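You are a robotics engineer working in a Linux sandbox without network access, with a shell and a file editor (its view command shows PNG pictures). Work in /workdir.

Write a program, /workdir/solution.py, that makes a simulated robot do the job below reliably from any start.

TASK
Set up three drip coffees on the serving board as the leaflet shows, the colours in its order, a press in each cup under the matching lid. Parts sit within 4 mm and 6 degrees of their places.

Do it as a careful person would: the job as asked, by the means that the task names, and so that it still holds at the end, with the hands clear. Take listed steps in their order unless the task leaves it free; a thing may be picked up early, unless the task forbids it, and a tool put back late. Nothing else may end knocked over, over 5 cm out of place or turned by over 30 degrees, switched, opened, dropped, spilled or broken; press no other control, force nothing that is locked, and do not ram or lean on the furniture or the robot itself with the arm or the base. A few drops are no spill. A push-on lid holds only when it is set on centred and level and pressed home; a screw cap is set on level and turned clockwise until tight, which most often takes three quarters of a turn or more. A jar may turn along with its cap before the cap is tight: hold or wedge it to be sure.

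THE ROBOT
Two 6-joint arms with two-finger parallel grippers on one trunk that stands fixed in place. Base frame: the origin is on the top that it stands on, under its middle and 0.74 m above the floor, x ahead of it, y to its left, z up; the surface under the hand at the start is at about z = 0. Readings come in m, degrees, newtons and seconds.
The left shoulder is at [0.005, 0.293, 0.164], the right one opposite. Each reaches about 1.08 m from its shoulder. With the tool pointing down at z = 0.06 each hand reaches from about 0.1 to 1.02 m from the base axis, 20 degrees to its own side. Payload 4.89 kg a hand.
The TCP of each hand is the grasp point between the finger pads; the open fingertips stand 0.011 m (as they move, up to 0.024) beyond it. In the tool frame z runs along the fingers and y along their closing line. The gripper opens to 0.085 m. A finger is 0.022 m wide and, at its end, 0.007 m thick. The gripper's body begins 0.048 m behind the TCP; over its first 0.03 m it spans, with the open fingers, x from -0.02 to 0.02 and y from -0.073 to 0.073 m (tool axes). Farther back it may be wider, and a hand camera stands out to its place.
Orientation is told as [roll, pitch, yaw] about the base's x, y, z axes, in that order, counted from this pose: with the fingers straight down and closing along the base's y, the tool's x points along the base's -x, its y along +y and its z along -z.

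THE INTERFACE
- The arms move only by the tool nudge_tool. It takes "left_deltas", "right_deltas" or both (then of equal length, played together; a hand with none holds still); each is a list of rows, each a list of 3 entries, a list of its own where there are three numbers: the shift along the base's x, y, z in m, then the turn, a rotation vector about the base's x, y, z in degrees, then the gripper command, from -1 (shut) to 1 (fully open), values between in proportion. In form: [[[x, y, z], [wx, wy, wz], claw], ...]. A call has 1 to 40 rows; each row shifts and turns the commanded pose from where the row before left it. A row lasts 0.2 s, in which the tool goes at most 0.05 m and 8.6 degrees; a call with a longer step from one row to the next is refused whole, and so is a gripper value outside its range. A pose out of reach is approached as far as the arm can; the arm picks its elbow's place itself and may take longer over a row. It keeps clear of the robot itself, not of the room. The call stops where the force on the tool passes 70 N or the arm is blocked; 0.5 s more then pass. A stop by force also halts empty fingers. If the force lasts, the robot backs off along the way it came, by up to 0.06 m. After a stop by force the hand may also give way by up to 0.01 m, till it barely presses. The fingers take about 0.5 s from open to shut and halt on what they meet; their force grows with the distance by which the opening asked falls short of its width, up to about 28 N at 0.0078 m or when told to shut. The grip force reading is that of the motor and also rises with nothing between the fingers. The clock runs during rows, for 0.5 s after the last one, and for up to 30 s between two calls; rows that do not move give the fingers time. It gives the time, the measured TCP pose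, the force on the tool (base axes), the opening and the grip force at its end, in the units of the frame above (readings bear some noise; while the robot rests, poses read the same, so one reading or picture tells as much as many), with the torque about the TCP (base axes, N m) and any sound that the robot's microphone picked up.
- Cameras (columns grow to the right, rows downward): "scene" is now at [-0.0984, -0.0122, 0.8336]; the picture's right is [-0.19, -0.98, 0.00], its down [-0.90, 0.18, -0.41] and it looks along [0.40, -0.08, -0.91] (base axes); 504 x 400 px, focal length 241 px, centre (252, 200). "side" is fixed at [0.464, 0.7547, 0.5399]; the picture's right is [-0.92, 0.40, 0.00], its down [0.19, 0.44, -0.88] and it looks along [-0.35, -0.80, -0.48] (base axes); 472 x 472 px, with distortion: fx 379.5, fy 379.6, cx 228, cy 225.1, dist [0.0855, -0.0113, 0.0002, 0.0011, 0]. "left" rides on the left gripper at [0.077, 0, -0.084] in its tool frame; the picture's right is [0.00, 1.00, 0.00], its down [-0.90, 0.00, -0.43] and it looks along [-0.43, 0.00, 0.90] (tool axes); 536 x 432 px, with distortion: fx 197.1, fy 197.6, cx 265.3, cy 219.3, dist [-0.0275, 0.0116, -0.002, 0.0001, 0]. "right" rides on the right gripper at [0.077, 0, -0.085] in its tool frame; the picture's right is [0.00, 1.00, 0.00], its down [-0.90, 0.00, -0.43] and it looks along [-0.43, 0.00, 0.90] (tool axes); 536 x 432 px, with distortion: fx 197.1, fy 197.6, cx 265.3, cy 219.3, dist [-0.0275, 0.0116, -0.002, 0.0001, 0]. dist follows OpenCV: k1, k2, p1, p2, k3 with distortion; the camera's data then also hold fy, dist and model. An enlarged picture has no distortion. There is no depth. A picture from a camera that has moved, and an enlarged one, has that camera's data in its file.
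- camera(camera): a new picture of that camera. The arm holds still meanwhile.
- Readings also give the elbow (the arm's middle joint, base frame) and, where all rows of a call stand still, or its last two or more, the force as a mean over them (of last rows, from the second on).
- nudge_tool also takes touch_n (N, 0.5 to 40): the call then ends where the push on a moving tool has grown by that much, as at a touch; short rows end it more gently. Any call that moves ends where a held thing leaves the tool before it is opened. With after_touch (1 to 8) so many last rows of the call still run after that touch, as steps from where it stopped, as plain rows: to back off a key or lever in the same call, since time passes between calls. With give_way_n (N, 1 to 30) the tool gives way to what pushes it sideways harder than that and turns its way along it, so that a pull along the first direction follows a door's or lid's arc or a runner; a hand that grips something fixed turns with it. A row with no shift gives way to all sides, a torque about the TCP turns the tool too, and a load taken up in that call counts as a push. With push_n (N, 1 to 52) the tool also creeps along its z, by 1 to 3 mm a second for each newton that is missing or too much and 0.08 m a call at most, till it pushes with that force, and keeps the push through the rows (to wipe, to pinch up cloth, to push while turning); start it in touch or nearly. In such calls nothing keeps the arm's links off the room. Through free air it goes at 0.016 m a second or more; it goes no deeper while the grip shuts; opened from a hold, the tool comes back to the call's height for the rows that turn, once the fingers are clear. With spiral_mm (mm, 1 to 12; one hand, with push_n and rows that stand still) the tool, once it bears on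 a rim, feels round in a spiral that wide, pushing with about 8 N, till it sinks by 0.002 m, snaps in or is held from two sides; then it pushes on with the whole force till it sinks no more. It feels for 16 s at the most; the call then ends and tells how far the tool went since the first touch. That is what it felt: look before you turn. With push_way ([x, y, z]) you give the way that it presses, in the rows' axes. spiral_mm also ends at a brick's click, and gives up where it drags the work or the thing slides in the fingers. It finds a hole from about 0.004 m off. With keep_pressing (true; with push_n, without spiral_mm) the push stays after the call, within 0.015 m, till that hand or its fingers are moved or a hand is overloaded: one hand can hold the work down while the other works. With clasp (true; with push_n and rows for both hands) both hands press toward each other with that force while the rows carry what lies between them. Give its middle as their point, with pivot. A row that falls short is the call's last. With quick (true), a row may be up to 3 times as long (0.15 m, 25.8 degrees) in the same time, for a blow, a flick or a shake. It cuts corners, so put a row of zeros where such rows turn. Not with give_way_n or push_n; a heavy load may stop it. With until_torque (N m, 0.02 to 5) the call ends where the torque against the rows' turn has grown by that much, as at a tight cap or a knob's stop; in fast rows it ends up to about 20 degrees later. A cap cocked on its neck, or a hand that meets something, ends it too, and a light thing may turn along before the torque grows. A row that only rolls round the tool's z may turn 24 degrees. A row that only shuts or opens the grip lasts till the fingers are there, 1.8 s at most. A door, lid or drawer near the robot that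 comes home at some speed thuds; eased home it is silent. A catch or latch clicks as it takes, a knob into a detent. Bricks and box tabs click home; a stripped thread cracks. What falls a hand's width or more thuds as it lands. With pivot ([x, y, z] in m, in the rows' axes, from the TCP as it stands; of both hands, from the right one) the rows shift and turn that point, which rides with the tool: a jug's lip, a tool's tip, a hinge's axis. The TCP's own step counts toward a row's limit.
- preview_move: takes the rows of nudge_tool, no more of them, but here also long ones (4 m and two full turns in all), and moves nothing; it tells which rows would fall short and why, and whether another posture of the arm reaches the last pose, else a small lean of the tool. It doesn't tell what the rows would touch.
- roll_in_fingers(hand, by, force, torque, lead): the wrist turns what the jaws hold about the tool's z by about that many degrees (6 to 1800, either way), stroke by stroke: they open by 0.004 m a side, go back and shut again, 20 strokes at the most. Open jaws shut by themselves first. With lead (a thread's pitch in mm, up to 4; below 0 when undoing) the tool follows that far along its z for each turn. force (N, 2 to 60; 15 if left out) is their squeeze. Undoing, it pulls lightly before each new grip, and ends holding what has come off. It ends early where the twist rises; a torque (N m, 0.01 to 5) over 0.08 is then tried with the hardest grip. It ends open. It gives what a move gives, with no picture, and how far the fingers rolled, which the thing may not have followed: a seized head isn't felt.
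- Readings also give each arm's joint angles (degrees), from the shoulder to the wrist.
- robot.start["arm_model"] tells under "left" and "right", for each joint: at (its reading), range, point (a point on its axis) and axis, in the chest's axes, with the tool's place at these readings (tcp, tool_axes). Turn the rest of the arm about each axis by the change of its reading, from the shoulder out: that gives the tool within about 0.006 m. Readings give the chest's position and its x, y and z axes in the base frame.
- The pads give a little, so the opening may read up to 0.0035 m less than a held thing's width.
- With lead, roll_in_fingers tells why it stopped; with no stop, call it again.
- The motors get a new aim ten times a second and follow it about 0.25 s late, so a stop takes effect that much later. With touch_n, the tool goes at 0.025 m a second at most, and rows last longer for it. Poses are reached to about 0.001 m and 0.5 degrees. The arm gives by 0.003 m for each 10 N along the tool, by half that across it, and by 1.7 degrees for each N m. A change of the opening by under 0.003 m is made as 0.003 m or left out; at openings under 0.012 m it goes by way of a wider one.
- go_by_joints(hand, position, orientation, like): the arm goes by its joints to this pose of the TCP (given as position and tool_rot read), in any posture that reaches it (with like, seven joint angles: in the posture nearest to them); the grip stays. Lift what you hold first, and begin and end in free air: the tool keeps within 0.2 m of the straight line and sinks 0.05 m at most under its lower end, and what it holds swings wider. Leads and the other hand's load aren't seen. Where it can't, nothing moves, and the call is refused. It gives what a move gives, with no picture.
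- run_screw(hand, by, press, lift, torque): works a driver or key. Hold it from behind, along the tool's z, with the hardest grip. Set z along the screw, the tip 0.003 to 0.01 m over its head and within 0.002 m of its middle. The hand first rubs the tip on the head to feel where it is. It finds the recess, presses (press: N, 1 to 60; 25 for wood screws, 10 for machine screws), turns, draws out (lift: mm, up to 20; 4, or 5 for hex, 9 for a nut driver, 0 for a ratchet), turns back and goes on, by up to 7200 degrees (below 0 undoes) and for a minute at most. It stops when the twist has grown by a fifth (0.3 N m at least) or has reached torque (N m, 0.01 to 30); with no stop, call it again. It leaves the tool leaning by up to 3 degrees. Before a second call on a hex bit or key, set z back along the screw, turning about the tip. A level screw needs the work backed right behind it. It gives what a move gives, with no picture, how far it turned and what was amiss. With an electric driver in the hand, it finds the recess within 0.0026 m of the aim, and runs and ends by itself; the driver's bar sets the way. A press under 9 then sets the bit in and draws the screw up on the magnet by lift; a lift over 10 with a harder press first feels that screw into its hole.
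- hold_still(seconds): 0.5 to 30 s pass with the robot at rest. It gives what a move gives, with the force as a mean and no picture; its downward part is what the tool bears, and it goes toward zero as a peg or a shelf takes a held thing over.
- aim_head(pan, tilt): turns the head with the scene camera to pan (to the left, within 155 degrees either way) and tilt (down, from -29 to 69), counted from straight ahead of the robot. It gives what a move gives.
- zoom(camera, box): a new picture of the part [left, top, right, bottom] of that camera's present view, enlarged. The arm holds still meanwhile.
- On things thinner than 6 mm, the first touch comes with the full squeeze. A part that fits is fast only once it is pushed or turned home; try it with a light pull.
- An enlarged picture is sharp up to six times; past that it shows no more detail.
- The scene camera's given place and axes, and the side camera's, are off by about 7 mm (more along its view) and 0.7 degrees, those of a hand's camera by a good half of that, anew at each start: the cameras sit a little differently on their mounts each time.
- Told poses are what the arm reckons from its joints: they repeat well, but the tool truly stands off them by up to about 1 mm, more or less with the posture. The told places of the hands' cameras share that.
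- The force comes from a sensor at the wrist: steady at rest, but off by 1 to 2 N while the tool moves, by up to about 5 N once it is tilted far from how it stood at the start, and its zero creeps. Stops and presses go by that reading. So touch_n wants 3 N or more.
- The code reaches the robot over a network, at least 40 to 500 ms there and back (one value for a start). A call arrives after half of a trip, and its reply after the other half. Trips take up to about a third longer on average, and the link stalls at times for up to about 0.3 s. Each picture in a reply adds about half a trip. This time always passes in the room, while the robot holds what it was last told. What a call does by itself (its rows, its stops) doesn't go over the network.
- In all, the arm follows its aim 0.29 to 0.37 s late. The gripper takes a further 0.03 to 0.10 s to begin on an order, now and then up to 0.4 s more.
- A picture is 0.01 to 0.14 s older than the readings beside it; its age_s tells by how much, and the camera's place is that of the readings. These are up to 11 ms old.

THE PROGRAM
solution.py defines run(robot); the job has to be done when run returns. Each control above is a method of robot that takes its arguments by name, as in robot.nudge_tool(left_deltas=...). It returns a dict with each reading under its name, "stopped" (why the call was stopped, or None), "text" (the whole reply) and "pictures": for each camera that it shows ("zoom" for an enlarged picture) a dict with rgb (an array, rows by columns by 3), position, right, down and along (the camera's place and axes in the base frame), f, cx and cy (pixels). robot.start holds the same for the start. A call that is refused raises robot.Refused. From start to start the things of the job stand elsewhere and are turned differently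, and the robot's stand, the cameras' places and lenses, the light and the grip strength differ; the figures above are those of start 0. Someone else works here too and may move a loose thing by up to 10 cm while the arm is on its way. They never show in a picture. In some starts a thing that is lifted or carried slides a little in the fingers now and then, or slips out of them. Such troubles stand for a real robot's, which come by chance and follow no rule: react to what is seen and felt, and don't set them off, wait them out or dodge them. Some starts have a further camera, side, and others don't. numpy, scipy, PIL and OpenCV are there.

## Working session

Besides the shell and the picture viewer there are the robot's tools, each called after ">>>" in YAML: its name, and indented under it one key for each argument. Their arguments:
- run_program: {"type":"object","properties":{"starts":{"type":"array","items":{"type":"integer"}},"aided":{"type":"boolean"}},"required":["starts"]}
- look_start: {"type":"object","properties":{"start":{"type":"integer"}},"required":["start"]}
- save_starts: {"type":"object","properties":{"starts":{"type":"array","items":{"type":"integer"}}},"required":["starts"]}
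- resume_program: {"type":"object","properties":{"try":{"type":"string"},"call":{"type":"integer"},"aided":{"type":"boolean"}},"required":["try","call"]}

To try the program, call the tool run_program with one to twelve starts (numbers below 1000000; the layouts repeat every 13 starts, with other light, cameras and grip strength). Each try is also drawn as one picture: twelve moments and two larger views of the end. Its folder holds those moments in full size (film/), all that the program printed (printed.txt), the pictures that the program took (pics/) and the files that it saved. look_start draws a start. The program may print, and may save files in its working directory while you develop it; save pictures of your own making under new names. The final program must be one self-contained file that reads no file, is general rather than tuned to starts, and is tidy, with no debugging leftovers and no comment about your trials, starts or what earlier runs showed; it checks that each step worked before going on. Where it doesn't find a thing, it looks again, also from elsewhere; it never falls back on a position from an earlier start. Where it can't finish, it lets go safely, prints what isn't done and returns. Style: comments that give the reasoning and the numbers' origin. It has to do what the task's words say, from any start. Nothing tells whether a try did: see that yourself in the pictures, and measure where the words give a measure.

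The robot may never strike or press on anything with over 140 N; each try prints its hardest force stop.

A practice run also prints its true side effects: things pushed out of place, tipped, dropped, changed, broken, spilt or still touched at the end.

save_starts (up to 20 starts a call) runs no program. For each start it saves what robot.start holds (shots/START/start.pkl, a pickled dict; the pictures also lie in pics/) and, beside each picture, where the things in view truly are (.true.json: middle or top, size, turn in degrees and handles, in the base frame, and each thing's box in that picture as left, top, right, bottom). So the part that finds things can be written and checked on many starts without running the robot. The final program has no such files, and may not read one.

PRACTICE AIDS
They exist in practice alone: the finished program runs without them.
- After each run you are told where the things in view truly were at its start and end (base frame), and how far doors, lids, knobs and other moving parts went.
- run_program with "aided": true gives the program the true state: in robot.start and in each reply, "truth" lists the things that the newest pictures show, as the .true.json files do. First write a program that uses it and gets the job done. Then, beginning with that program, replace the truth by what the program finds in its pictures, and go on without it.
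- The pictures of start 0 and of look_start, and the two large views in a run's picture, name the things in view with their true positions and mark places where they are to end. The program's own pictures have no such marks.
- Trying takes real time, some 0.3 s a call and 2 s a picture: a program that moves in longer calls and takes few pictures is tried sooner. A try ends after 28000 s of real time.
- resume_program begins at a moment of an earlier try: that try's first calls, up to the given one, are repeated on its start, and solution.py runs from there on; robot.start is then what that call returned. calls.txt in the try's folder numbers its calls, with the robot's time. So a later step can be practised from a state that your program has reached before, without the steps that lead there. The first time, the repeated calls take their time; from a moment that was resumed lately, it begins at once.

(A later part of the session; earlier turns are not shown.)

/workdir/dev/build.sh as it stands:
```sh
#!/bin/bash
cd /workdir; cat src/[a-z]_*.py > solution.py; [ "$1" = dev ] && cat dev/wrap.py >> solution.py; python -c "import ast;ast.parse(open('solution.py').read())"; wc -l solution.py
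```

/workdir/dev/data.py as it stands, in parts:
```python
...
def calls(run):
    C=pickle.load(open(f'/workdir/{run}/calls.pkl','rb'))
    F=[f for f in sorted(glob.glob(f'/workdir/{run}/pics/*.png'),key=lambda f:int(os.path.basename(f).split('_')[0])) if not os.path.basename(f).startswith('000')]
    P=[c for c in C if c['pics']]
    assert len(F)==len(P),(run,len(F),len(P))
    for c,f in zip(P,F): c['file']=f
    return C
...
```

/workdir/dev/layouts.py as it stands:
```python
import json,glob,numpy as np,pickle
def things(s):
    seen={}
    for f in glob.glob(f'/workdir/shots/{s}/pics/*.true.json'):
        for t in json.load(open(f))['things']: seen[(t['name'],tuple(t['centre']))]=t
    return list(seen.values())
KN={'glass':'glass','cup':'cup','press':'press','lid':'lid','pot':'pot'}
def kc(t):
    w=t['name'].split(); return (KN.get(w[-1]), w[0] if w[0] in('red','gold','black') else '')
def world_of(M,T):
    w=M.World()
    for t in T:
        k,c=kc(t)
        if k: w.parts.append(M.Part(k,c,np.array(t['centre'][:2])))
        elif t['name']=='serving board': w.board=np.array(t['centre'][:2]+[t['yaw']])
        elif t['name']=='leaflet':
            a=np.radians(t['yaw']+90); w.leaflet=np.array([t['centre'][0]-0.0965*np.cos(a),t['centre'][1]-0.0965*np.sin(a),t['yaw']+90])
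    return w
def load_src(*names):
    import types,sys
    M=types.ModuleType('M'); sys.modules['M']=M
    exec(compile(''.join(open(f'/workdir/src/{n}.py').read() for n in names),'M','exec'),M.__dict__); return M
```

```bash
cd /workdir/dev; python - <<'E'
from data import *
np.set_printoptions(precision=3,suppress=True,linewidth=200)
for run,ns in (('runs/036_start5',range(261,270)),('runs/036_start10',range(550,558))):
  for c in calls(run):
    if c['n'] in ns:
        r=c['reply']; T=[(t['centre'],t['tilt']) for t in r.get('truth',[]) if t['tilt']>45]
        if c['name']=='nudge_tool':
            side='left' if 'left_deltas' in c['args'] else 'right'
            print(c['n'],c['tag'][:3],side,r[side+'_position'],r[side+'_tool_rot'],r[side+'_contact_force'],r[side+'_grip_width'],r['time_s'],T)
        else: print(c['n'],c['name'],c['tag'][:2],T)
E
cat check.py
```

```text
261 zoom ('still_there', 'take') [([0.46, 0.473, 0.035], 101)]
262 ('follow', 'go', 'take') left [0.4647, 0.4642, 0.1129] [0.2, 46.1, 115.4] [1.7, -0.5, 0.8] 0.0823 526.0 [([0.46, 0.473, 0.035], 101)]
263 zoom ('locate', 'take') [([0.46, 0.473, 0.035], 101)]
264 ('follow', 'go', 'grasp') left [0.4647, 0.4642, 0.113] [0.2, 46.0, 115.4] [1.9, -0.8, 0.8] 0.0823 527.7 [([0.46, 0.473, 0.035], 101)]
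265 ('settle', 'grasp', 'take') left [0.4649, 0.465, 0.1119] [0.2, 46.0, 115.4] [2.0, -0.5, 0.9] 0.0823 529.0 [([0.46, 0.473, 0.035], 101)]
266 ('lower', 'grasp', 'take') left [0.4651, 0.4651, 0.0413] [0.2, 46.1, 115.4] [1.7, -0.5, 0.7] 0.0823 532.9 [([0.46, 0.473, 0.035], 101)]
267 ('set_opening', 'grasp', 'take') left [0.4655, 0.4654, 0.0431] [0.0, 45.9, 115.3] [2.3, 0.2, 4.9] 0.0711 534.4 [([0.462, 0.472, 0.035], 101)]
268 ('set_opening', 'grasp', 'take') left [0.4655, 0.4654, 0.043] [-0.1, 45.9, 115.2] [1.7, 0.3, 1.2] 0.0823 536.1 [([0.462, 0.472, 0.035], 101)]
269 preview_move ('try_travel', 'try_park') [([0.461, 0.471, 0.035], 101)]
550 zoom ('look_for_parts', 'survey') [([0.381, -0.368, 0.018], 131)]
551 preview_move ('try_travel', 'travel') [([0.381, -0.368, 0.018], 131)]
552 ('follow', 'try_travel', 'travel') right [0.3738, -0.3733, 0.1702] [0.0, 11.9, -138.8] [-0.5, -0.2, -0.8] 0.082 1089.6 [([0.381, -0.368, 0.018], 131)]
553 zoom ('still_there', 'take') [([0.381, -0.368, 0.018], 131)]
554 ('follow', 'go', 'take') right [0.3752, -0.3741, 0.1096] [0.0, 11.9, -138.8] [-0.7, -0.2, -0.2] 0.082 1092.3 [([0.427, -0.325, 0.018], 131)]
555 zoom ('locate', 'take') [([0.427, -0.325, 0.018], 131)]
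556 ('follow', 'go', 'take') right [0.375, -0.3744, 0.1702] [0.0, 11.9, -138.8] [-0.9, 0.2, -1.0] 0.082 1094.6 [([0.427, -0.325, 0.018], 131)]
557 zoom ('still_there', 'take') [([0.427, -0.325, 0.018], 131)]
"""End truth (pasted, mm; order as in the reply) against the places: board; 3 x (glass, cup, press, lid) gold/black/red; pot."""
import sys, numpy as np
for line in sys.stdin:
    if not line.strip(): continue
    name,rest=line.split(':'); T=[np.array(list(map(float,p.split()))) for p in rest.split(';')]
    b=T[0]; ax=np.array([np.cos(np.radians(b[2])),np.sin(np.radians(b[2]))])
    rings=[b[:2]+a*ax for a in (-130,-36,58,142)]; worst=0; ok=True; used=set()
    for i,t in enumerate(T[1:]):
        kind='pot' if i==12 else ('glass','cup','press','lid')[i%4]
        r=int(np.argmin([np.linalg.norm(t[:2]-q) for q in rings]))
        ok&= r==3 if kind=='pot' else r==i//4 if kind in('cup','lid') else r<3
        ok&=(kind,r) not in used; used.add((kind,r))
        worst=max(worst,np.linalg.norm([*(t[:2]-rings[r]),t[2]-dict(glass=47,cup=111,press=127,lid=155,pot=39)[kind]]))
    print(name,'places right' if ok and len(used)==13 else 'WRONG PLACES','worst %.1f mm'%worst)
```

```bash
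cd /workdir; dev/build.sh; python -m pyflakes solution.py 2>&1 | head; grep -n "truth\|open(\|pickle\|start [0-9]\|trial" solution.py | head; rm -rf dev/src_v30; cp -r src dev/src_v30; md5sum solution.py
```

```text
1916 solution.py
python3.13: No module named pyflakes
1258:    def in_the_open(spots):
1269:    is_open = in_the_open(coarse.reshape(-1, 2)).reshape(coarse.shape[:2]).astype(np.uint8)
1276:            if fit.share_seen > 0.7 and in_the_open(fit.xy[None])]
63b8a0621f29f7fe53d891ec5004b1d1  solution.py
```

>>> run_program:
  starts: [3900,3901,3902,3903,3904]

```text
start 3900: the program ran to its end; ended at 750 s after 370 calls; force stops 0; side effects: none; picture: runs/037_start3900/film.png
truly, at the start (base frame, m): serving board middle [0.267, -0.089, 0.01], turned -91.0 degrees; coffee glass middle [0.523, 0.252, 0.039], turned -136.0 degrees; gold phin cup middle [0.403, -0.036, 0.032], turned -134.0 degrees; phin press middle [0.413, -0.428, 0.023], turned -4.0 degrees; gold phin lid middle [0.243, -0.577, 0.019], turned 49.0 degrees; coffee glass middle [0.401, 0.18, 0.039], turned 109.0 degrees; black phin cup middle [0.156, 0.317, 0.032], turned -84.0 degrees; phin press middle [0.266, -0.446, 0.023], turned 77.0 degrees; black phin lid middle [0.087, -0.274, 0.019], turned 97.0 degrees; coffee glass middle [0.117, 0.086, 0.039], turned -10.0 degrees; red phin cup middle [0.087, -0.147, 0.032], turned 50.0 degrees; phin press middle [0.398, -0.628, 0.023], turned 58.0 degrees; red phin lid middle [0.411, -0.295, 0.019], turned -46.0 degrees; sugar pot middle [0.258, -0.354, 0.031], turned 126.0 degrees; leaflet middle [0.616, -0.167, 0.133], turned -90.0 degrees; burner ear middle [0.241, -1.126, 0.05], turned 90.0 degrees
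truly, at the end (base frame, m): serving board middle [0.267, -0.089, 0.01], turned -91.0 degrees; coffee glass middle [0.266, -0.147, 0.047], turned 174.0 degrees; gold phin cup middle [0.269, 0.041, 0.111], turned -142.0 degrees; phin press middle [0.266, -0.148, 0.127], turned 45.0 degrees; gold phin lid middle [0.268, 0.041, 0.155], turned 168.0 degrees; coffee glass middle [0.267, -0.053, 0.047], turned 82.0 degrees; black phin cup middle [0.267, -0.053, 0.111], turned -83.0 degrees; phin press middle [0.269, 0.041, 0.127], turned 131.0 degrees; black phin lid middle [0.267, -0.054, 0.155], turned 97.0 degrees; coffee glass middle [0.269, 0.041, 0.047], turned 20.0 degrees; red phin cup middle [0.266, -0.147, 0.111], turned 67.0 degrees; phin press middle [0.267, -0.053, 0.127], turned 147.0 degrees; red phin lid middle [0.267, -0.148, 0.155], turned -16.0 degrees; sugar pot middle [0.265, -0.23, 0.039], turned 78.0 degrees
Setback: the left hand was stopped: stopped in row 6 (left hand): the held thing left the tool; the commanded pose is now the measured one.
Done: three drip coffees and the sugar pot stand on the board.

start 3901: the program ran to its end; ended at 551 s after 342 calls; force stops 0; side effects: none; picture: runs/037_start3901/film.png
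truly, at the start (base frame, m): serving board middle [0.15, 0.077, 0.01], turned 94.0 degrees; coffee glass middle [0.298, 0.325, 0.039], turned -6.0 degrees; gold phin cup middle [0.416, 0.367, 0.032], turned 37.0 degrees; phin press middle [0.163, -0.344, 0.023], turned -100.0 degrees; gold phin lid middle [0.053, -0.189, 0.019], turned 90.0 degrees; coffee glass middle [0.189, 0.353, 0.039], turned 135.0 degrees; black phin cup middle [0.394, 0.523, 0.032], turned 0.0 degrees; phin press middle [0.309, -0.233, 0.023], turned -67.0 degrees; black phin lid middle [0.457, -0.175, 0.019], turned -53.0 degrees; coffee glass middle [0.26, 0.52, 0.039], turned 47.0 degrees; red phin cup middle [0.307, 0.175, 0.032], turned -151.0 degrees; phin press middle [0.388, -0.276, 0.023], turned 80.0 degrees; red phin lid middle [0.318, -0.43, 0.019], turned -10.0 degrees; sugar pot middle [0.306, -0.07, 0.031], turned -39.0 degrees; leaflet middle [0.62, 0.087, 0.133], turned -90.0 degrees
truly, at the end (base frame, m): serving board middle [0.15, 0.077, 0.01], turned 94.0 degrees; coffee glass middle [0.147, 0.135, 0.047], turned -38.0 degrees; gold phin cup middle [0.158, -0.051, 0.111], turned -34.0 degrees; phin press middle [0.147, 0.136, 0.127], turned -150.0 degrees; gold phin lid middle [0.159, -0.051, 0.155], turned 90.0 degrees; coffee glass middle [0.158, -0.052, 0.047], turned 136.0 degrees; black phin cup middle [0.152, 0.042, 0.111], turned -91.0 degrees; phin press middle [0.159, -0.052, 0.127], turned -67.0 degrees; black phin lid middle [0.153, 0.042, 0.155], turned -53.0 degrees; coffee glass middle [0.152, 0.042, 0.047], turned -53.0 degrees; red phin cup middle [0.146, 0.136, 0.111], turned -161.0 degrees; phin press middle [0.153, 0.042, 0.127], turned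 79.0 degrees; red phin lid middle [0.147, 0.136, 0.155], turned 79.0 degrees; sugar pot middle [0.141, 0.219, 0.039], turned -28.0 degrees; burner ear middle [0.241, -0.926, 0.05], turned 90.0 degrees; burner ear middle [0.239, -1.004, 0.05], turned -90.0 degrees
Done: three drip coffees and the sugar pot stand on the board.

start 3902: the program ran to its end; ended at 532 s after 343 calls; force stops 0; side effects: none; picture: runs/037_start3902/film.png
truly, at the start (base frame, m): serving board middle [0.255, 0.088, 0.01], turned -87.0 degrees; coffee glass middle [0.474, 0.396, 0.039], turned -120.0 degrees; gold phin cup middle [0.445, 0.261, 0.032], turned 134.0 degrees; phin press middle [0.107, 0.124, 0.023], turned -161.0 degrees; gold phin lid middle [0.305, -0.18, 0.019], turned 33.0 degrees; coffee glass middle [0.17, 0.573, 0.039], turned 176.0 degrees; black phin cup middle [0.26, 0.448, 0.032], turned -23.0 degrees; phin press middle [0.488, -0.329, 0.023], turned 74.0 degrees; black phin lid middle [0.135, -0.2, 0.019], turned -93.0 degrees; coffee glass middle [0.101, 0.262, 0.039], turned 163.0 degrees; red phin cup middle [0.456, 0.054, 0.032], turned -62.0 degrees; phin press middle [0.178, -0.355, 0.023], turned -162.0 degrees; red phin lid middle [0.439, -0.103, 0.019], turned 120.0 degrees; sugar pot middle [0.357, 0.034, 0.031], turned 92.0 degrees; leaflet middle [0.648, -0.007, 0.133], turned -86.0 degrees
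truly, at the end (base frame, m): serving board middle [0.255, 0.088, 0.01], turned -87.0 degrees; coffee glass middle [0.258, 0.03, 0.047], turned -171.0 degrees; gold phin cup middle [0.247, 0.218, 0.111], turned 133.0 degrees; phin press middle [0.253, 0.123, 0.127], turned -150.0 degrees; gold phin lid middle [0.247, 0.218, 0.155], turned 62.0 degrees; coffee glass middle [0.247, 0.217, 0.047], turned 136.0 degrees; black phin cup middle [0.253, 0.124, 0.111], turned -63.0 degrees; phin press middle [0.258, 0.03, 0.127], turned 74.0 degrees; black phin lid middle [0.252, 0.124, 0.155], turned -63.0 degrees; coffee glass middle [0.253, 0.124, 0.047], turned 164.0 degrees; red phin cup middle [0.258, 0.03, 0.111], turned -72.0 degrees; phin press middle [0.247, 0.218, 0.127], turned -120.0 degrees; red phin lid middle [0.258, 0.03, 0.155], turned 140.0 degrees; sugar pot middle [0.263, -0.054, 0.039], turned 61.0 degrees; burner ear middle [0.241, -0.926, 0.05], turned 90.0 degrees; burner ear middle [0.239, -1.004, 0.05], turned -90.0 degrees
Done: three drip coffees and the sugar pot stand on the board.

start 3903: the program ran to its end; ended at 600 s after 364 calls; force stops 0; side effects: none; picture: runs/037_start3903/film.png
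truly, at the start (base frame, m): serving board middle [0.252, -0.149, 0.01], turned -94.0 degrees; coffee glass middle [0.209, 0.093, 0.039], turned -89.0 degrees; gold phin cup middle [0.315, 0.103, 0.032], turned -75.0 degrees; phin press middle [0.291, -0.406, 0.023], turned 91.0 degrees; gold phin lid middle [0.004, -0.221, 0.019], turned -110.0 degrees; coffee glass middle [0.176, 0.257, 0.039], turned 91.0 degrees; black phin cup middle [0.463, 0.275, 0.032], turned 96.0 degrees; phin press middle [0.111, -0.236, 0.023], turned -40.0 degrees; black phin lid middle [0.466, -0.408, 0.019], turned -22.0 degrees; coffee glass middle [0.311, 0.379, 0.039], turned -173.0 degrees; red phin cup middle [0.423, -0.034, 0.032], turned 23.0 degrees; phin press middle [0.179, -0.492, 0.023], turned 160.0 degrees; red phin lid middle [0.254, -0.593, 0.019], turned -15.0 degrees; sugar pot middle [0.426, -0.26, 0.031], turned 56.0 degrees; leaflet middle [0.64, -0.088, 0.133], turned -89.0 degrees
truly, at the end (base frame, m): serving board middle [0.252, -0.149, 0.01], turned -94.0 degrees; coffee glass middle [0.26, -0.019, 0.047], turned -89.0 degrees; gold phin cup middle [0.26, -0.019, 0.111], turned -86.0 degrees; phin press middle [0.249, -0.208, 0.127], turned 127.0 degrees; gold phin lid middle [0.26, -0.019, 0.155], turned -79.0 degrees; coffee glass middle [0.249, -0.207, 0.047], turned -169.0 degrees; black phin cup middle [0.255, -0.114, 0.111], turned 85.0 degrees; phin press middle [0.255, -0.114, 0.127], turned -31.0 degrees; black phin lid middle [0.254, -0.113, 0.155], turned 18.0 degrees; coffee glass middle [0.254, -0.113, 0.047], turned 144.0 degrees; red phin cup middle [0.248, -0.207, 0.111], turned 12.0 degrees; phin press middle [0.261, -0.019, 0.127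], turned -125.0 degrees; red phin lid middle [0.249, -0.207, 0.155], turned 74.0 degrees; sugar pot middle [0.243, -0.291, 0.039], turned 6.0 degrees
Done: three drip coffees and the sugar pot stand on the board.

start 3904: the program ran to its end; ended at 566 s after 325 calls; force stops 0; side effects: none; picture: runs/037_start3904/film.png
truly, at the start (base frame, m): serving board middle [0.15, 0.106, 0.01], turned 80.0 degrees; coffee glass middle [0.304, 0.306, 0.039], turned 106.0 degrees; gold phin cup middle [0.435, 0.27, 0.032], turned 83.0 degrees; phin press middle [0.45, -0.071, 0.023], turned 58.0 degrees; gold phin lid middle [0.37, -0.319, 0.019], turned 179.0 degrees; coffee glass middle [0.271, 0.465, 0.039], turned 179.0 degrees; black phin cup middle [0.396, 0.55, 0.032], turned 107.0 degrees; phin press middle [0.376, -0.16, 0.023], turned 131.0 degrees; black phin lid middle [0.162, -0.349, 0.019], turned -87.0 degrees; coffee glass middle [0.461, 0.375, 0.039], turned 73.0 degrees; red phin cup middle [0.425, 0.071, 0.032], turned -94.0 degrees; phin press middle [0.241, -0.151, 0.023], turned 79.0 degrees; red phin lid middle [0.197, -0.246, 0.019], turned -148.0 degrees; sugar pot middle [0.28, 0.162, 0.031], turned 108.0 degrees; leaflet middle [0.655, 0.057, 0.133], turned -93.0 degrees
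truly, at the end (base frame, m): serving board middle [0.15, 0.106, 0.01], turned 80.0 degrees; coffee glass middle [0.159, 0.163, 0.047], turned 66.0 degrees; gold phin cup middle [0.126, -0.021, 0.111], turned 33.0 degrees; phin press middle [0.16, 0.164, 0.127], turned 58.0 degrees; gold phin lid middle [0.127, -0.021, 0.155], turned 179.0 degrees; coffee glass middle [0.126, -0.021, 0.047], turned 100.0 degrees; black phin cup middle [0.143, 0.071, 0.111], turned 17.0 degrees; phin press middle [0.143, 0.071, 0.127], turned 131.0 degrees; black phin lid middle [0.143, 0.071, 0.155], turned -109.0 degrees; coffee glass middle [0.143, 0.071, 0.047], turned 13.0 degrees; red phin cup middle [0.159, 0.164, 0.111], turned -104.0 degrees; phin press middle [0.127, -0.021, 0.127], turned 79.0 degrees; red phin lid middle [0.159, 0.164, 0.155], turned -166.0 degrees; sugar pot middle [0.175, 0.246, 0.039], turned 177.0 degrees
Done: three drip coffees and the sugar pot stand on the board.
```

```bash
cd /workdir; md5sum solution.py; python dev/check.py <<'E'
3900: 267 -89 -91; 266 -147 47; 269 41 111; 266 -148 127; 268 41 155; 267 -53 47; 267 -53 111; 269 41 127; 267 -54 155; 269 41 47; 266 -147 111; 267 -53 127; 267 -148 155; 265 -230 39
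3901: 150 77 94; 147 135 47; 158 -51 111; 147 136 127; 159 -51 155; 158 -52 47; 152 42 111; 159 -52 127; 153 42 155; 152 42 47; 146 136 111; 153 42 127; 147 136 155; 141 219 39
3902: 255 88 -87; 258 30 47; 247 218 111; 253 123 127; 247 218 155; 247 217 47; 253 124 111; 258 30 127; 252 124 155; 253 124 47; 258 30 111; 247 218 127; 258 30 155; 263 -54 39
3903: 252 -149 -94; 260 -19 47; 260 -19 111; 249 -208 127; 260 -19 155; 249 -207 47; 255 -114 111; 255 -114 127; 254 -113 155; 254 -113 47; 248 -207 111; 261 -19 127; 249 -207 155; 243 -291 39
3904: 150 106 80; 159 163 47; 126 -21 111; 160 164 127; 127 -21 155; 126 -21 47; 143 71 111; 143 71 127; 143 71 155; 143 71 47; 159 164 111; 127 -21 127; 159 164 155; 175 246 39
E
```

```text
63b8a0621f29f7fe53d891ec5004b1d1  solution.py
3900 places right worst 1.4 mm
3901 places right worst 2.0 mm
3902 places right worst 1.5 mm
3903 places right worst 1.5 mm
3904 places right worst 1.8 mm
```

View /workdir/runs/037_start3900/film.png

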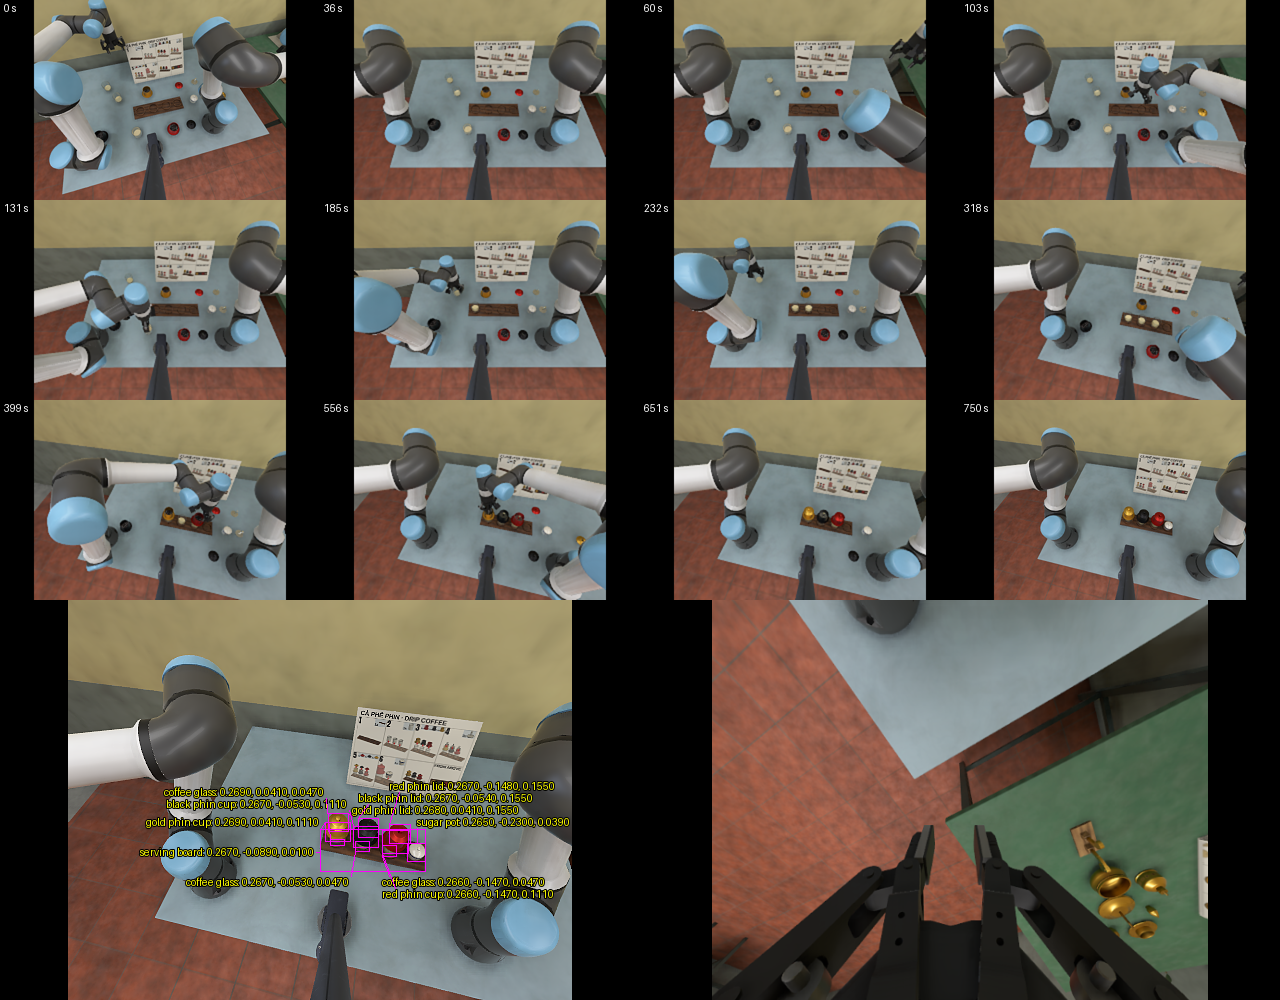

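>>> run_program:
  starts: [3905,3906,3907,3908]

```text
start 3905: the program ran to its end; ended at 664 s after 374 calls; force stops 0; side effects: none; picture: runs/038_start3905/film.png
truly, at the start (base frame, m): serving board middle [0.239, 0.088, 0.01], turned -89.0 degrees; coffee glass middle [0.383, 0.433, 0.039], turned 177.0 degrees; gold phin cup middle [0.363, 0.317, 0.032], turned 152.0 degrees; phin press middle [0.116, -0.005, 0.023], turned 116.0 degrees; gold phin lid middle [0.361, -0.075, 0.019], turned -23.0 degrees; coffee glass middle [0.04, 0.169, 0.039], turned 99.0 degrees; black phin cup middle [0.45, 0.551, 0.032], turned 20.0 degrees; phin press middle [0.233, -0.219, 0.023], turned -59.0 degrees; black phin lid middle [0.357, -0.192, 0.019], turned 80.0 degrees; coffee glass middle [0.246, 0.362, 0.039], turned -89.0 degrees; red phin cup middle [0.422, 0.159, 0.032], turned 147.0 degrees; phin press middle [0.162, -0.34, 0.023], turned -179.0 degrees; red phin lid middle [0.124, -0.098, 0.019], turned 86.0 degrees; sugar pot middle [0.401, 0.028, 0.031], turned 5.0 degrees; leaflet middle [0.646, 0.078, 0.133], turned -86.0 degrees
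truly, at the end (base frame, m): serving board middle [0.239, 0.088, 0.01], turned -89.0 degrees; coffee glass middle [0.237, 0.218, 0.047], turned 127.0 degrees; gold phin cup middle [0.237, 0.218, 0.111], turned 132.0 degrees; phin press middle [0.24, 0.125, 0.127], turned 146.0 degrees; gold phin lid middle [0.237, 0.218, 0.155], turned -32.0 degrees; coffee glass middle [0.238, 0.124, 0.047], turned 123.0 degrees; black phin cup middle [0.239, 0.124, 0.111], turned -71.0 degrees; phin press middle [0.24, 0.031, 0.127], turned -28.0 degrees; black phin lid middle [0.239, 0.124, 0.155], turned 107.0 degrees; coffee glass middle [0.24, 0.029, 0.047], turned -113.0 degrees; red phin cup middle [0.24, 0.03, 0.111], turned 127.0 degrees; phin press middle [0.237, 0.219, 0.127], turned 169.0 degrees; red phin lid middle [0.24, 0.03, 0.155], turned 90.0 degrees; sugar pot middle [0.241, -0.054, 0.039], turned 10.0 degrees; burner ear middle [0.24, -0.926, 0.05], turned 90.0 degrees; burner ear middle [0.239, -1.004, 0.05], turned -90.0 degrees
Setback: the left hand was stopped: stopped in row 9 (left hand): the held thing left the tool; the commanded pose is now the measured one.
Done: three drip coffees and the sugar pot stand on the board.

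start 3906: the program ran to its end; ended at 458 s after 303 calls; force stops 0; side effects: none; picture: runs/038_start3906/film.png
truly, at the start (base frame, m): serving board middle [0.286, 0.026, 0.01], turned -94.0 degrees; coffee glass middle [0.441, 0.322, 0.039], turned 2.0 degrees; gold phin cup middle [0.411, 0.205, 0.032], turned 172.0 degrees; phin press middle [0.328, -0.227, 0.023], turned -146.0 degrees; gold phin lid middle [0.137, -0.011, 0.019], turned 50.0 degrees; coffee glass middle [0.151, 0.122, 0.039], turned -63.0 degrees; black phin cup middle [0.296, 0.4, 0.032], turned -150.0 degrees; phin press middle [0.276, -0.366, 0.023], turned -149.0 degrees; black phin lid middle [0.427, -0.24, 0.019], turned 116.0 degrees; coffee glass middle [0.161, 0.287, 0.039], turned 135.0 degrees; red phin cup middle [0.426, 0.092, 0.032], turned 87.0 degrees; phin press middle [0.324, -0.528, 0.023], turned 72.0 degrees; red phin lid middle [0.384, -0.418, 0.019], turned 53.0 degrees; sugar pot middle [0.465, -0.09, 0.031], turned -125.0 degrees; leaflet middle [0.642, 0.027, 0.133], turned -91.0 degrees
truly, at the end (base frame, m): serving board middle [0.286, 0.026, 0.01], turned -94.0 degrees; coffee glass middle [0.288, 0.062, 0.047], turned -38.0 degrees; gold phin cup middle [0.295, 0.155, 0.111], turned 174.0 degrees; phin press middle [0.282, -0.031, 0.127], turned -147.0 degrees; gold phin lid middle [0.296, 0.155, 0.155], turned 61.0 degrees; coffee glass middle [0.295, 0.155, 0.047], turned -53.0 degrees; black phin cup middle [0.289, 0.062, 0.111], turned 130.0 degrees; phin press middle [0.295, 0.155, 0.127], turned -99.0 degrees; black phin lid middle [0.289, 0.062, 0.155], turned 156.0 degrees; coffee glass middle [0.283, -0.032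, 0.047], turned 155.0 degrees; red phin cup middle [0.282, -0.031, 0.111], turned 86.0 degrees; phin press middle [0.289, 0.063, 0.127], turned 161.0 degrees; red phin lid middle [0.282, -0.031, 0.155], turned 114.0 degrees; sugar pot middle [0.276, -0.117, 0.039], turned -115.0 degrees
Done: three drip coffees and the sugar pot stand on the board.

start 3907: the program ran to its end; ended at 746 s after 402 calls; force stops 0; side effects: none; picture: runs/038_start3907/film.png
truly, at the start (base frame, m): serving board middle [0.2, 0.004, 0.01], turned 99.0 degrees; coffee glass middle [0.0, 0.164, 0.039], turned -37.0 degrees; gold phin cup middle [0.5, 0.138, 0.032], turned -87.0 degrees; phin press middle [0.326, -0.308, 0.023], turned 148.0 degrees; gold phin lid middle [0.19, -0.519, 0.019], turned 65.0 degrees; coffee glass middle [0.477, 0.4, 0.039], turned 51.0 degrees; black phin cup middle [0.304, 0.333, 0.032], turned -63.0 degrees; phin press middle [0.327, -0.467, 0.023], turned 132.0 degrees; black phin lid middle [0.049, -0.192, 0.019], turned -47.0 degrees; coffee glass middle [0.337, 0.191, 0.039], turned 132.0 degrees; red phin cup middle [0.48, -0.004, 0.032], turned 32.0 degrees; phin press middle [0.23, -0.34, 0.023], turned -10.0 degrees; red phin lid middle [0.362, -0.2, 0.019], turned -1.0 degrees; sugar pot middle [0.468, -0.242, 0.031], turned 46.0 degrees; leaflet middle [0.667, -0.076, 0.133], turned -90.0 degrees
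truly, at the end (base frame, m): serving board middle [0.2, 0.004, 0.01], turned 99.0 degrees; coffee glass middle [0.207, -0.03, 0.047], turned -27.0 degrees; gold phin cup middle [0.222, -0.123, 0.111], turned -136.0 degrees; phin press middle [0.222, -0.122, 0.127], turned 178.0 degrees; gold phin lid middle [0.222, -0.122, 0.155], turned 96.0 degrees; coffee glass middle [0.222, -0.124, 0.047], turned -18.0 degrees; black phin cup middle [0.208, -0.03, 0.111], turned -125.0 degrees; phin press middle [0.207, -0.029, 0.127], turned -142.0 degrees; black phin lid middle [0.209, -0.03, 0.155], turned -37.0 degrees; coffee glass middle [0.191, 0.063, 0.047], turned 102.0 degrees; red phin cup middle [0.191, 0.064, 0.111], turned 24.0 degrees; phin press middle [0.191, 0.063, 0.127], turned -10.0 degrees; red phin lid middle [0.192, 0.064, 0.155], turned -1.0 degrees; sugar pot middle [0.178, 0.144, 0.039], turned 169.0 degrees
Setback: the left hand was stopped: stopped in row 6 (left hand): the held thing left the tool; the commanded pose is now the measured one.
Setback: the left hand was stopped: stopped in row 5 (left hand): the held thing left the tool; the commanded pose is now the measured one.
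Done: three drip coffees and the sugar pot stand on the board.

start 3908: the program ran to its end; ended at 681 s after 351 calls; force stops 0; side effects: none; picture: runs/038_start3908/film.png
truly, at the start (base frame, m): serving board middle [0.262, -0.103, 0.01], turned -91.0 degrees; coffee glass middle [0.49, 0.273, 0.039], turned -114.0 degrees; gold phin cup middle [0.289, 0.39, 0.032], turned 45.0 degrees; phin press middle [0.133, -0.267, 0.023], turned -1.0 degrees; gold phin lid middle [0.168, -0.518, 0.019], turned 125.0 degrees; coffee glass middle [0.15, 0.326, 0.039], turned -119.0 degrees; black phin cup middle [0.109, 0.115, 0.032], turned -13.0 degrees; phin press middle [0.203, -0.416, 0.023], turned 158.0 degrees; black phin lid middle [0.383, -0.065, 0.019], turned 20.0 degrees; coffee glass middle [0.415, 0.091, 0.039], turned -81.0 degrees; red phin cup middle [0.109, -0.074, 0.032], turned 171.0 degrees; phin press middle [0.42, -0.271, 0.023], turned -62.0 degrees; red phin lid middle [0.367, -0.539, 0.019], turned -166.0 degrees; sugar pot middle [0.416, -0.15, 0.031], turned 175.0 degrees; leaflet middle [0.623, -0.001, 0.133], turned -84.0 degrees; burner ear middle [0.241, -1.126, 0.05], turned 90.0 degrees
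truly, at the end (base frame, m): serving board middle [0.262, -0.103, 0.01], turned -91.0 degrees; coffee glass middle [0.262, -0.066, 0.047], turned -155.0 degrees; gold phin cup middle [0.263, 0.028, 0.111], turned -15.0 degrees; phin press middle [0.262, -0.067, 0.127], turned 160.0 degrees; gold phin lid middle [0.263, 0.027, 0.155], turned 175.0 degrees; coffee glass middle [0.261, -0.16, 0.047], turned -119.0 degrees; black phin cup middle [0.262, -0.067, 0.111], turned -42.0 degrees; phin press middle [0.264, 0.028, 0.127], turned -133.0 degrees; black phin lid middle [0.262, -0.067, 0.155], turned 21.0 degrees; coffee glass middle [0.264, 0.028, 0.047], turned -91.0 degrees; red phin cup middle [0.261, -0.161, 0.111], turned 121.0 degrees; phin press middle [0.261, -0.161, 0.127], turned -43.0 degrees; red phin lid middle [0.261, -0.162, 0.155], turned -106.0 degrees; sugar pot middle [0.26, -0.246, 0.039], turned -155.0 degrees
Done: three drip coffees and the sugar pot stand on the board.
```

```bash
cd /workdir; md5sum solution.py; python dev/check.py <<'E'
3905: 239 88 -89; 237 218 47; 237 218 111; 240 125 127; 237 218 155; 238 124 47; 239 124 111; 240 31 127; 239 124 155; 240 29 47; 240 30 111; 237 219 127; 240 30 155; 241 -54 39
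3906: 286 26 -94; 288 62 47; 295 155 111; 282 -31 127; 296 155 155; 295 155 47; 289 62 111; 295 155 127; 289 62 155; 283 -32 47; 282 -31 111; 289 63 127; 282 -31 155; 276 -117 39
3907: 200 4 99; 207 -30 47; 222 -123 111; 222 -122 127; 222 -122 155; 222 -124 47; 208 -30 111; 207 -29 127; 209 -30 155; 191 63 47; 191 64 111; 191 63 127; 192 64 155; 178 144 39
3908: 262 -103 -91; 262 -66 47; 263 28 111; 262 -67 127; 263 27 155; 261 -160 47; 262 -67 111; 264 28 127; 262 -67 155; 264 28 47; 261 -161 111; 261 -161 127; 261 -162 155; 260 -246 39
E
```

```text
63b8a0621f29f7fe53d891ec5004b1d1  solution.py
3905 places right worst 1.9 mm
3906 places right worst 1.3 mm
3907 places right worst 3.7 mm
3908 places right worst 1.6 mm
```

>>> run_program:
  starts: [3909,3910,3911,3912]

```text
start 3909: the program ran to its end; ended at 961 s after 488 calls; force stops 0; side effects: none; picture: runs/039_start3909/film.png
truly, at the start (base frame, m): serving board middle [0.265, 0.102, 0.01], turned -87.0 degrees; coffee glass middle [0.184, 0.518, 0.039], turned 135.0 degrees; gold phin cup middle [0.289, 0.397, 0.032], turned -166.0 degrees; phin press middle [0.426, 0.073, 0.023], turned -130.0 degrees; gold phin lid middle [0.37, -0.184, 0.019], turned -170.0 degrees; coffee glass middle [0.445, 0.435, 0.039], turned -6.0 degrees; black phin cup middle [0.476, 0.53, 0.032], turned -4.0 degrees; phin press middle [0.212, -0.179, 0.023], turned -101.0 degrees; black phin lid middle [0.337, -0.279, 0.019], turned 111.0 degrees; coffee glass middle [0.056, 0.234, 0.039], turned 127.0 degrees; red phin cup middle [0.447, 0.289, 0.032], turned 41.0 degrees; phin press middle [0.159, -0.266, 0.023], turned 130.0 degrees; red phin lid middle [0.068, -0.101, 0.019], turned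 125.0 degrees; sugar pot middle [0.081, 0.129, 0.031], turned -55.0 degrees; leaflet middle [0.643, 0.024, 0.133], turned -84.0 degrees
truly, at the end (base frame, m): serving board middle [0.265, 0.102, 0.01], turned -87.0 degrees; coffee glass middle [0.268, 0.044, 0.047], turned 85.0 degrees; gold phin cup middle [0.259, 0.231, 0.111], turned -165.0 degrees; phin press middle [0.268, 0.044, 0.127], turned -140.0 degrees; gold phin lid middle [0.259, 0.232, 0.155], turned -171.0 degrees; coffee glass middle [0.259, 0.231, 0.047], turned -56.0 degrees; black phin cup middle [0.263, 0.138, 0.111], turned -64.0 degrees; phin press middle [0.264, 0.137, 0.127], turned -72.0 degrees; black phin lid middle [0.264, 0.138, 0.155], turned 154.0 degrees; coffee glass middle [0.264, 0.138, 0.047], turned 117.0 degrees; red phin cup middle [0.268, 0.045, 0.111], turned 105.0 degrees; phin press middle [0.26, 0.231, 0.127], turned -100.0 degrees; red phin lid middle [0.269, 0.044, 0.155], turned 115.0 degrees; sugar pot middle [0.273, -0.039, 0.039], turned -55.0 degrees; burner ear middle [0.241, -0.926, 0.05], turned 90.0 degrees; burner ear middle [0.239, -1.004, 0.05], turned -90.0 degrees
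Setback: the left hand was stopped: stopped in row 7 (left hand): the held thing left the tool; the commanded pose is now the measured one.
Setback: the left hand was stopped: stopped in row 3 (left hand): the held thing left the tool; the commanded pose is now the measured one.
Done: three drip coffees and the sugar pot stand on the board.

start 3910: the program ran to its end; ended at 549 s after 325 calls; force stops 0; side effects: none; picture: runs/039_start3910/film.png
truly, at the start (base frame, m): serving board middle [0.287, -0.025, 0.01], turned -99.0 degrees; coffee glass middle [0.202, 0.275, 0.039], turned -135.0 degrees; gold phin cup middle [0.143, 0.081, 0.032], turned 97.0 degrees; phin press middle [0.048, -0.104, 0.023], turned 118.0 degrees; gold phin lid middle [0.468, -0.06, 0.019], turned 107.0 degrees; coffee glass middle [0.222, 0.411, 0.039], turned 81.0 degrees; black phin cup middle [0.343, 0.264, 0.032], turned 44.0 degrees; phin press middle [0.421, -0.459, 0.023], turned 170.0 degrees; black phin lid middle [0.384, -0.305, 0.019], turned -39.0 degrees; coffee glass middle [0.486, 0.395, 0.039], turned -57.0 degrees; red phin cup middle [0.44, 0.119, 0.032], turned -28.0 degrees; phin press middle [0.06, -0.266, 0.023], turned -33.0 degrees; red phin lid middle [0.197, -0.474, 0.019], turned 162.0 degrees; sugar pot middle [0.424, -0.177, 0.031], turned 153.0 degrees; leaflet middle [0.649, 0.021, 0.133], turned -93.0 degrees
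truly, at the end (base frame, m): serving board middle [0.287, -0.025, 0.01], turned -99.0 degrees; coffee glass middle [0.278, -0.082, 0.047], turned -135.0 degrees; gold phin cup middle [0.306, 0.105, 0.111], turned 97.0 degrees; phin press middle [0.28, -0.082, 0.127], turned 98.0 degrees; gold phin lid middle [0.307, 0.104, 0.155], turned 127.0 degrees; coffee glass middle [0.293, 0.011, 0.047], turned 61.0 degrees; black phin cup middle [0.293, 0.011, 0.111], turned 13.0 degrees; phin press middle [0.307, 0.105, 0.127], turned -119.0 degrees; black phin lid middle [0.293, 0.01, 0.155], turned 0.0 degrees; coffee glass middle [0.306, 0.104, 0.047], turned -98.0 degrees; red phin cup middle [0.279, -0.081, 0.111], turned -49.0 degrees; phin press middle [0.294, 0.011, 0.127], turned -34.0 degrees; red phin lid middle [0.279, -0.082, 0.155], turned -177.0 degrees; sugar pot middle [0.266, -0.166, 0.039], turned 173.0 degrees
Done: three drip coffees and the sugar pot stand on the board.

start 3911: the program ran to its end; ended at 558 s after 328 calls; force stops 0; side effects: none; picture: runs/039_start3911/film.png
truly, at the start (base frame, m): serving board middle [0.25, 0.1, 0.01], turned -90.0 degrees; coffee glass middle [0.151, 0.535, 0.039], turned 145.0 degrees; gold phin cup middle [0.422, 0.258, 0.032], turned -88.0 degrees; phin press middle [0.063, -0.101, 0.023], turned 97.0 degrees; gold phin lid middle [0.232, -0.253, 0.019], turned -127.0 degrees; coffee glass middle [0.177, 0.367, 0.039], turned -154.0 degrees; black phin cup middle [0.357, 0.543, 0.032], turned 76.0 degrees; phin press middle [0.445, -0.028, 0.023], turned -99.0 degrees; black phin lid middle [0.347, -0.27, 0.019], turned 55.0 degrees; coffee glass middle [0.468,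 0.412, 0.039], turned 18.0 degrees; red phin cup middle [0.413, 0.103, 0.032], turned 158.0 degrees; phin press middle [0.406, -0.118, 0.023], turned 27.0 degrees; red phin lid middle [0.059, -0.228, 0.019], turned 123.0 degrees; sugar pot middle [0.081, 0.13, 0.031], turned -13.0 degrees; leaflet middle [0.645, 0.148, 0.133], turned -93.0 degrees
truly, at the end (base frame, m): serving board middle [0.25, 0.1, 0.01], turned -90.0 degrees; coffee glass middle [0.251, 0.135, 0.047], turned 174.0 degrees; gold phin cup middle [0.249, 0.229, 0.111], turned -86.0 degrees; phin press middle [0.249, 0.229, 0.127], turned 67.0 degrees; gold phin lid middle [0.249, 0.229, 0.155], turned -156.0 degrees; coffee glass middle [0.25, 0.042, 0.047], turned -84.0 degrees; black phin cup middle [0.25, 0.136, 0.111], turned -4.0 degrees; phin press middle [0.25, 0.042, 0.127], turned -99.0 degrees; black phin lid middle [0.25, 0.136, 0.155], turned 65.0 degrees; coffee glass middle [0.25, 0.229, 0.047], turned -2.0 degrees; red phin cup middle [0.25, 0.043, 0.111], turned 149.0 degrees; phin press middle [0.249, 0.136, 0.127], turned 28.0 degrees; red phin lid middle [0.25, 0.043, 0.155], turned 143.0 degrees; sugar pot middle [0.25, -0.042, 0.039], turned 87.0 degrees; burner ear middle [0.24, -0.926, 0.05], turned 90.0 degrees; burner ear middle [0.239, -1.004, 0.05], turned -90.0 degrees
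Done: three drip coffees and the sugar pot stand on the board.

start 3912: the program ran to its end; ended at 596 s after 337 calls; force stops 0; side effects: none; picture: runs/039_start3912/film.png
truly, at the start (base frame, m): serving board middle [0.242, 0.101, 0.01], turned -91.0 degrees; coffee glass middle [0.109, 0.148, 0.039], turned 144.0 degrees; gold phin cup middle [0.409, 0.033, 0.032], turned 104.0 degrees; phin press middle [0.502, -0.017, 0.023], turned -99.0 degrees; gold phin lid middle [0.326, -0.22, 0.019], turned -82.0 degrees; coffee glass middle [0.294, 0.493, 0.039], turned 168.0 degrees; black phin cup middle [0.504, 0.47, 0.032], turned -63.0 degrees; phin press middle [0.149, -0.244, 0.023], turned -66.0 degrees; black phin lid middle [0.402, -0.089, 0.019], turned 91.0 degrees; coffee glass middle [0.287, 0.403, 0.039], turned -25.0 degrees; red phin cup middle [0.428, 0.183, 0.032], turned -157.0 degrees; phin press middle [0.223, -0.371, 0.023], turned -142.0 degrees; red phin lid middle [0.444, -0.377, 0.019], turned 62.0 degrees; sugar pot middle [0.41, -0.244, 0.031], turned -95.0 degrees; leaflet middle [0.657, 0.086, 0.133], turned -88.0 degrees
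truly, at the end (base frame, m): serving board middle [0.242, 0.101, 0.01], turned -91.0 degrees; coffee glass middle [0.242, 0.136, 0.047], turned 167.0 degrees; gold phin cup middle [0.242, 0.231, 0.111], turned 115.0 degrees; phin press middle [0.241, 0.043, 0.127], turned -99.0 degrees; gold phin lid middle [0.242, 0.232, 0.155], turned -82.0 degrees; coffee glass middle [0.241, 0.042, 0.047], turned 97.0 degrees; black phin cup middle [0.241, 0.136, 0.111], turned -112.0 degrees; phin press middle [0.242, 0.136, 0.127], turned -30.0 degrees; black phin lid middle [0.241, 0.136, 0.155], turned 121.0 degrees; coffee glass middle [0.243, 0.23, 0.047], turned 5.0 degrees; red phin cup middle [0.241, 0.043, 0.111], turned -176.0 degrees; phin press middle [0.242, 0.232, 0.127], turned -105.0 degrees; red phin lid middle [0.241, 0.043, 0.155], turned 122.0 degrees; sugar pot middle [0.241, -0.041, 0.039], turned -55.0 degrees; burner ear middle [0.24, -0.926, 0.05], turned 90.0 degrees; burner ear middle [0.239, -1.004, 0.05], turned -90.0 degrees
Done: three drip coffees and the sugar pot stand on the board.
```

```bash
cd /workdir; python dev/check.py <<'E'
3909: 265 102 -87; 268 44 47; 259 231 111; 268 44 127; 259 232 155; 259 231 47; 263 138 111; 264 137 127; 264 138 155; 264 138 47; 268 45 111; 260 231 127; 269 44 155; 273 -39 39
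3910: 287 -25 -99; 278 -82 47; 306 105 111; 280 -82 127; 307 104 155; 293 11 47; 293 11 111; 307 105 127; 293 10 155; 306 104 47; 279 -81 111; 294 11 127; 279 -82 155; 266 -166 39
3911: 250 100 -90; 251 135 47; 249 229 111; 249 229 127; 249 229 155; 250 42 47; 250 136 111; 250 42 127; 250 136 155; 250 229 47; 250 43 111; 249 136 127; 250 43 155; 250 -42 39
3912: 242 101 -91; 242 136 47; 242 231 111; 241 43 127; 242 232 155; 241 42 47; 241 136 111; 242 136 127; 241 136 155; 243 230 47; 241 43 111; 242 232 127; 241 43 155; 241 -41 39
E
cp solution.py dev/solution_v30.py; grep -h "mount\|SURVEYED" runs/032_start2607/log.txt | cut -c1-200; dev/build.sh dev
```

```text
3909 places right worst 2.0 mm
3910 places right worst 2.1 mm
3911 places right worst 1.4 mm
3912 places right worst 2.5 mm
[39] mount 3 (array([ 0.0014, -0.0028, -0.0018,  0.005 , -0.0019, -0.0003]), array([ 0.2012,  0.0044, 99.1422]), np.float64(0.8454463077908434))
[39] mount 3 (array([-0.0064,  0.0011, -0.001 ,  0.0211,  0.0311,  0.0017]), array([  0.1975,   0.0261, 279.8482]), np.float64(0.41464465185447347))
[51] mount 3 (array([-0.002 ,  0.001 , -0.003 , -0.0001,  0.0022,  0.0007]), array([ 0.2012,  0.0061, 98.9792]), np.float64(0.8760275964273648))
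[51] mount 3 (array([ 0.0009,  0.008 , -0.    ,  0.0204, -0.007 , -0.0185]), array([  0.1984,   0.0252, 279.7351]), np.float64(0.41208463470836987))
[51] SURVEYED ['gold', 'black', 'red'] [ 0.2012  0.0061 98.9792] [ 0.5679 -0.0674  0.2598] [('press', [0.328, -0.307]), ('black lid', [0.045, -0.184]), ('press', [0.233, -0.338]), ('press', [0.327, -0
1974 solution.py
```

>>> run_program:
  starts: [3907]
  aided: true

```text
start 3907: the program ran to its end; ended at 749 s after 407 calls; force stops 0; side effects: none; picture: runs/040_start3907/film.png
truly, at the start (base frame, m): serving board middle [0.2, 0.004, 0.01], turned 99.0 degrees; coffee glass middle [0.0, 0.164, 0.039], turned -37.0 degrees; gold phin cup middle [0.5, 0.138, 0.032], turned -87.0 degrees; phin press middle [0.326, -0.308, 0.023], turned 148.0 degrees; gold phin lid middle [0.19, -0.519, 0.019], turned 65.0 degrees; coffee glass middle [0.477, 0.4, 0.039], turned 51.0 degrees; black phin cup middle [0.304, 0.333, 0.032], turned -63.0 degrees; phin press middle [0.327, -0.467, 0.023], turned 132.0 degrees; black phin lid middle [0.049, -0.192, 0.019], turned -47.0 degrees; coffee glass middle [0.337, 0.191, 0.039], turned 132.0 degrees; red phin cup middle [0.48, -0.004, 0.032], turned 32.0 degrees; phin press middle [0.23, -0.34, 0.023], turned -10.0 degrees; red phin lid middle [0.362, -0.2, 0.019], turned -1.0 degrees; sugar pot middle [0.468, -0.242, 0.031], turned 46.0 degrees; leaflet middle [0.667, -0.076, 0.133], turned -90.0 degrees
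truly, at the end (base frame, m): serving board middle [0.2, 0.004, 0.01], turned 99.0 degrees; coffee glass middle [0.207, -0.031, 0.047], turned -27.0 degrees; gold phin cup middle [0.221, -0.124, 0.111], turned -128.0 degrees; phin press middle [0.221, -0.123, 0.127], turned 178.0 degrees; gold phin lid middle [0.221, -0.123, 0.155], turned 96.0 degrees; coffee glass middle [0.221, -0.125, 0.047], turned -16.0 degrees; black phin cup middle [0.207, -0.03, 0.111], turned -124.0 degrees; phin press middle [0.207, -0.03, 0.127], turned -139.0 degrees; black phin lid middle [0.207, -0.03, 0.155], turned -37.0 degrees; coffee glass middle [0.191, 0.062, 0.047], turned 102.0 degrees; red phin cup middle [0.191, 0.063, 0.111], turned 16.0 degrees; phin press middle [0.191, 0.063, 0.127], turned -15.0 degrees; red phin lid middle [0.192, 0.062, 0.155], turned -1.0 degrees; sugar pot middle [0.178, 0.145, 0.039], turned 5.0 degrees
Setback: the fingers missed the glass.
Setback: the left hand was stopped: stopped in row 5 (left hand): the held thing left the tool; the commanded pose is now the measured one.
Done: three drip coffees and the sugar pot stand on the board.
real 781
```

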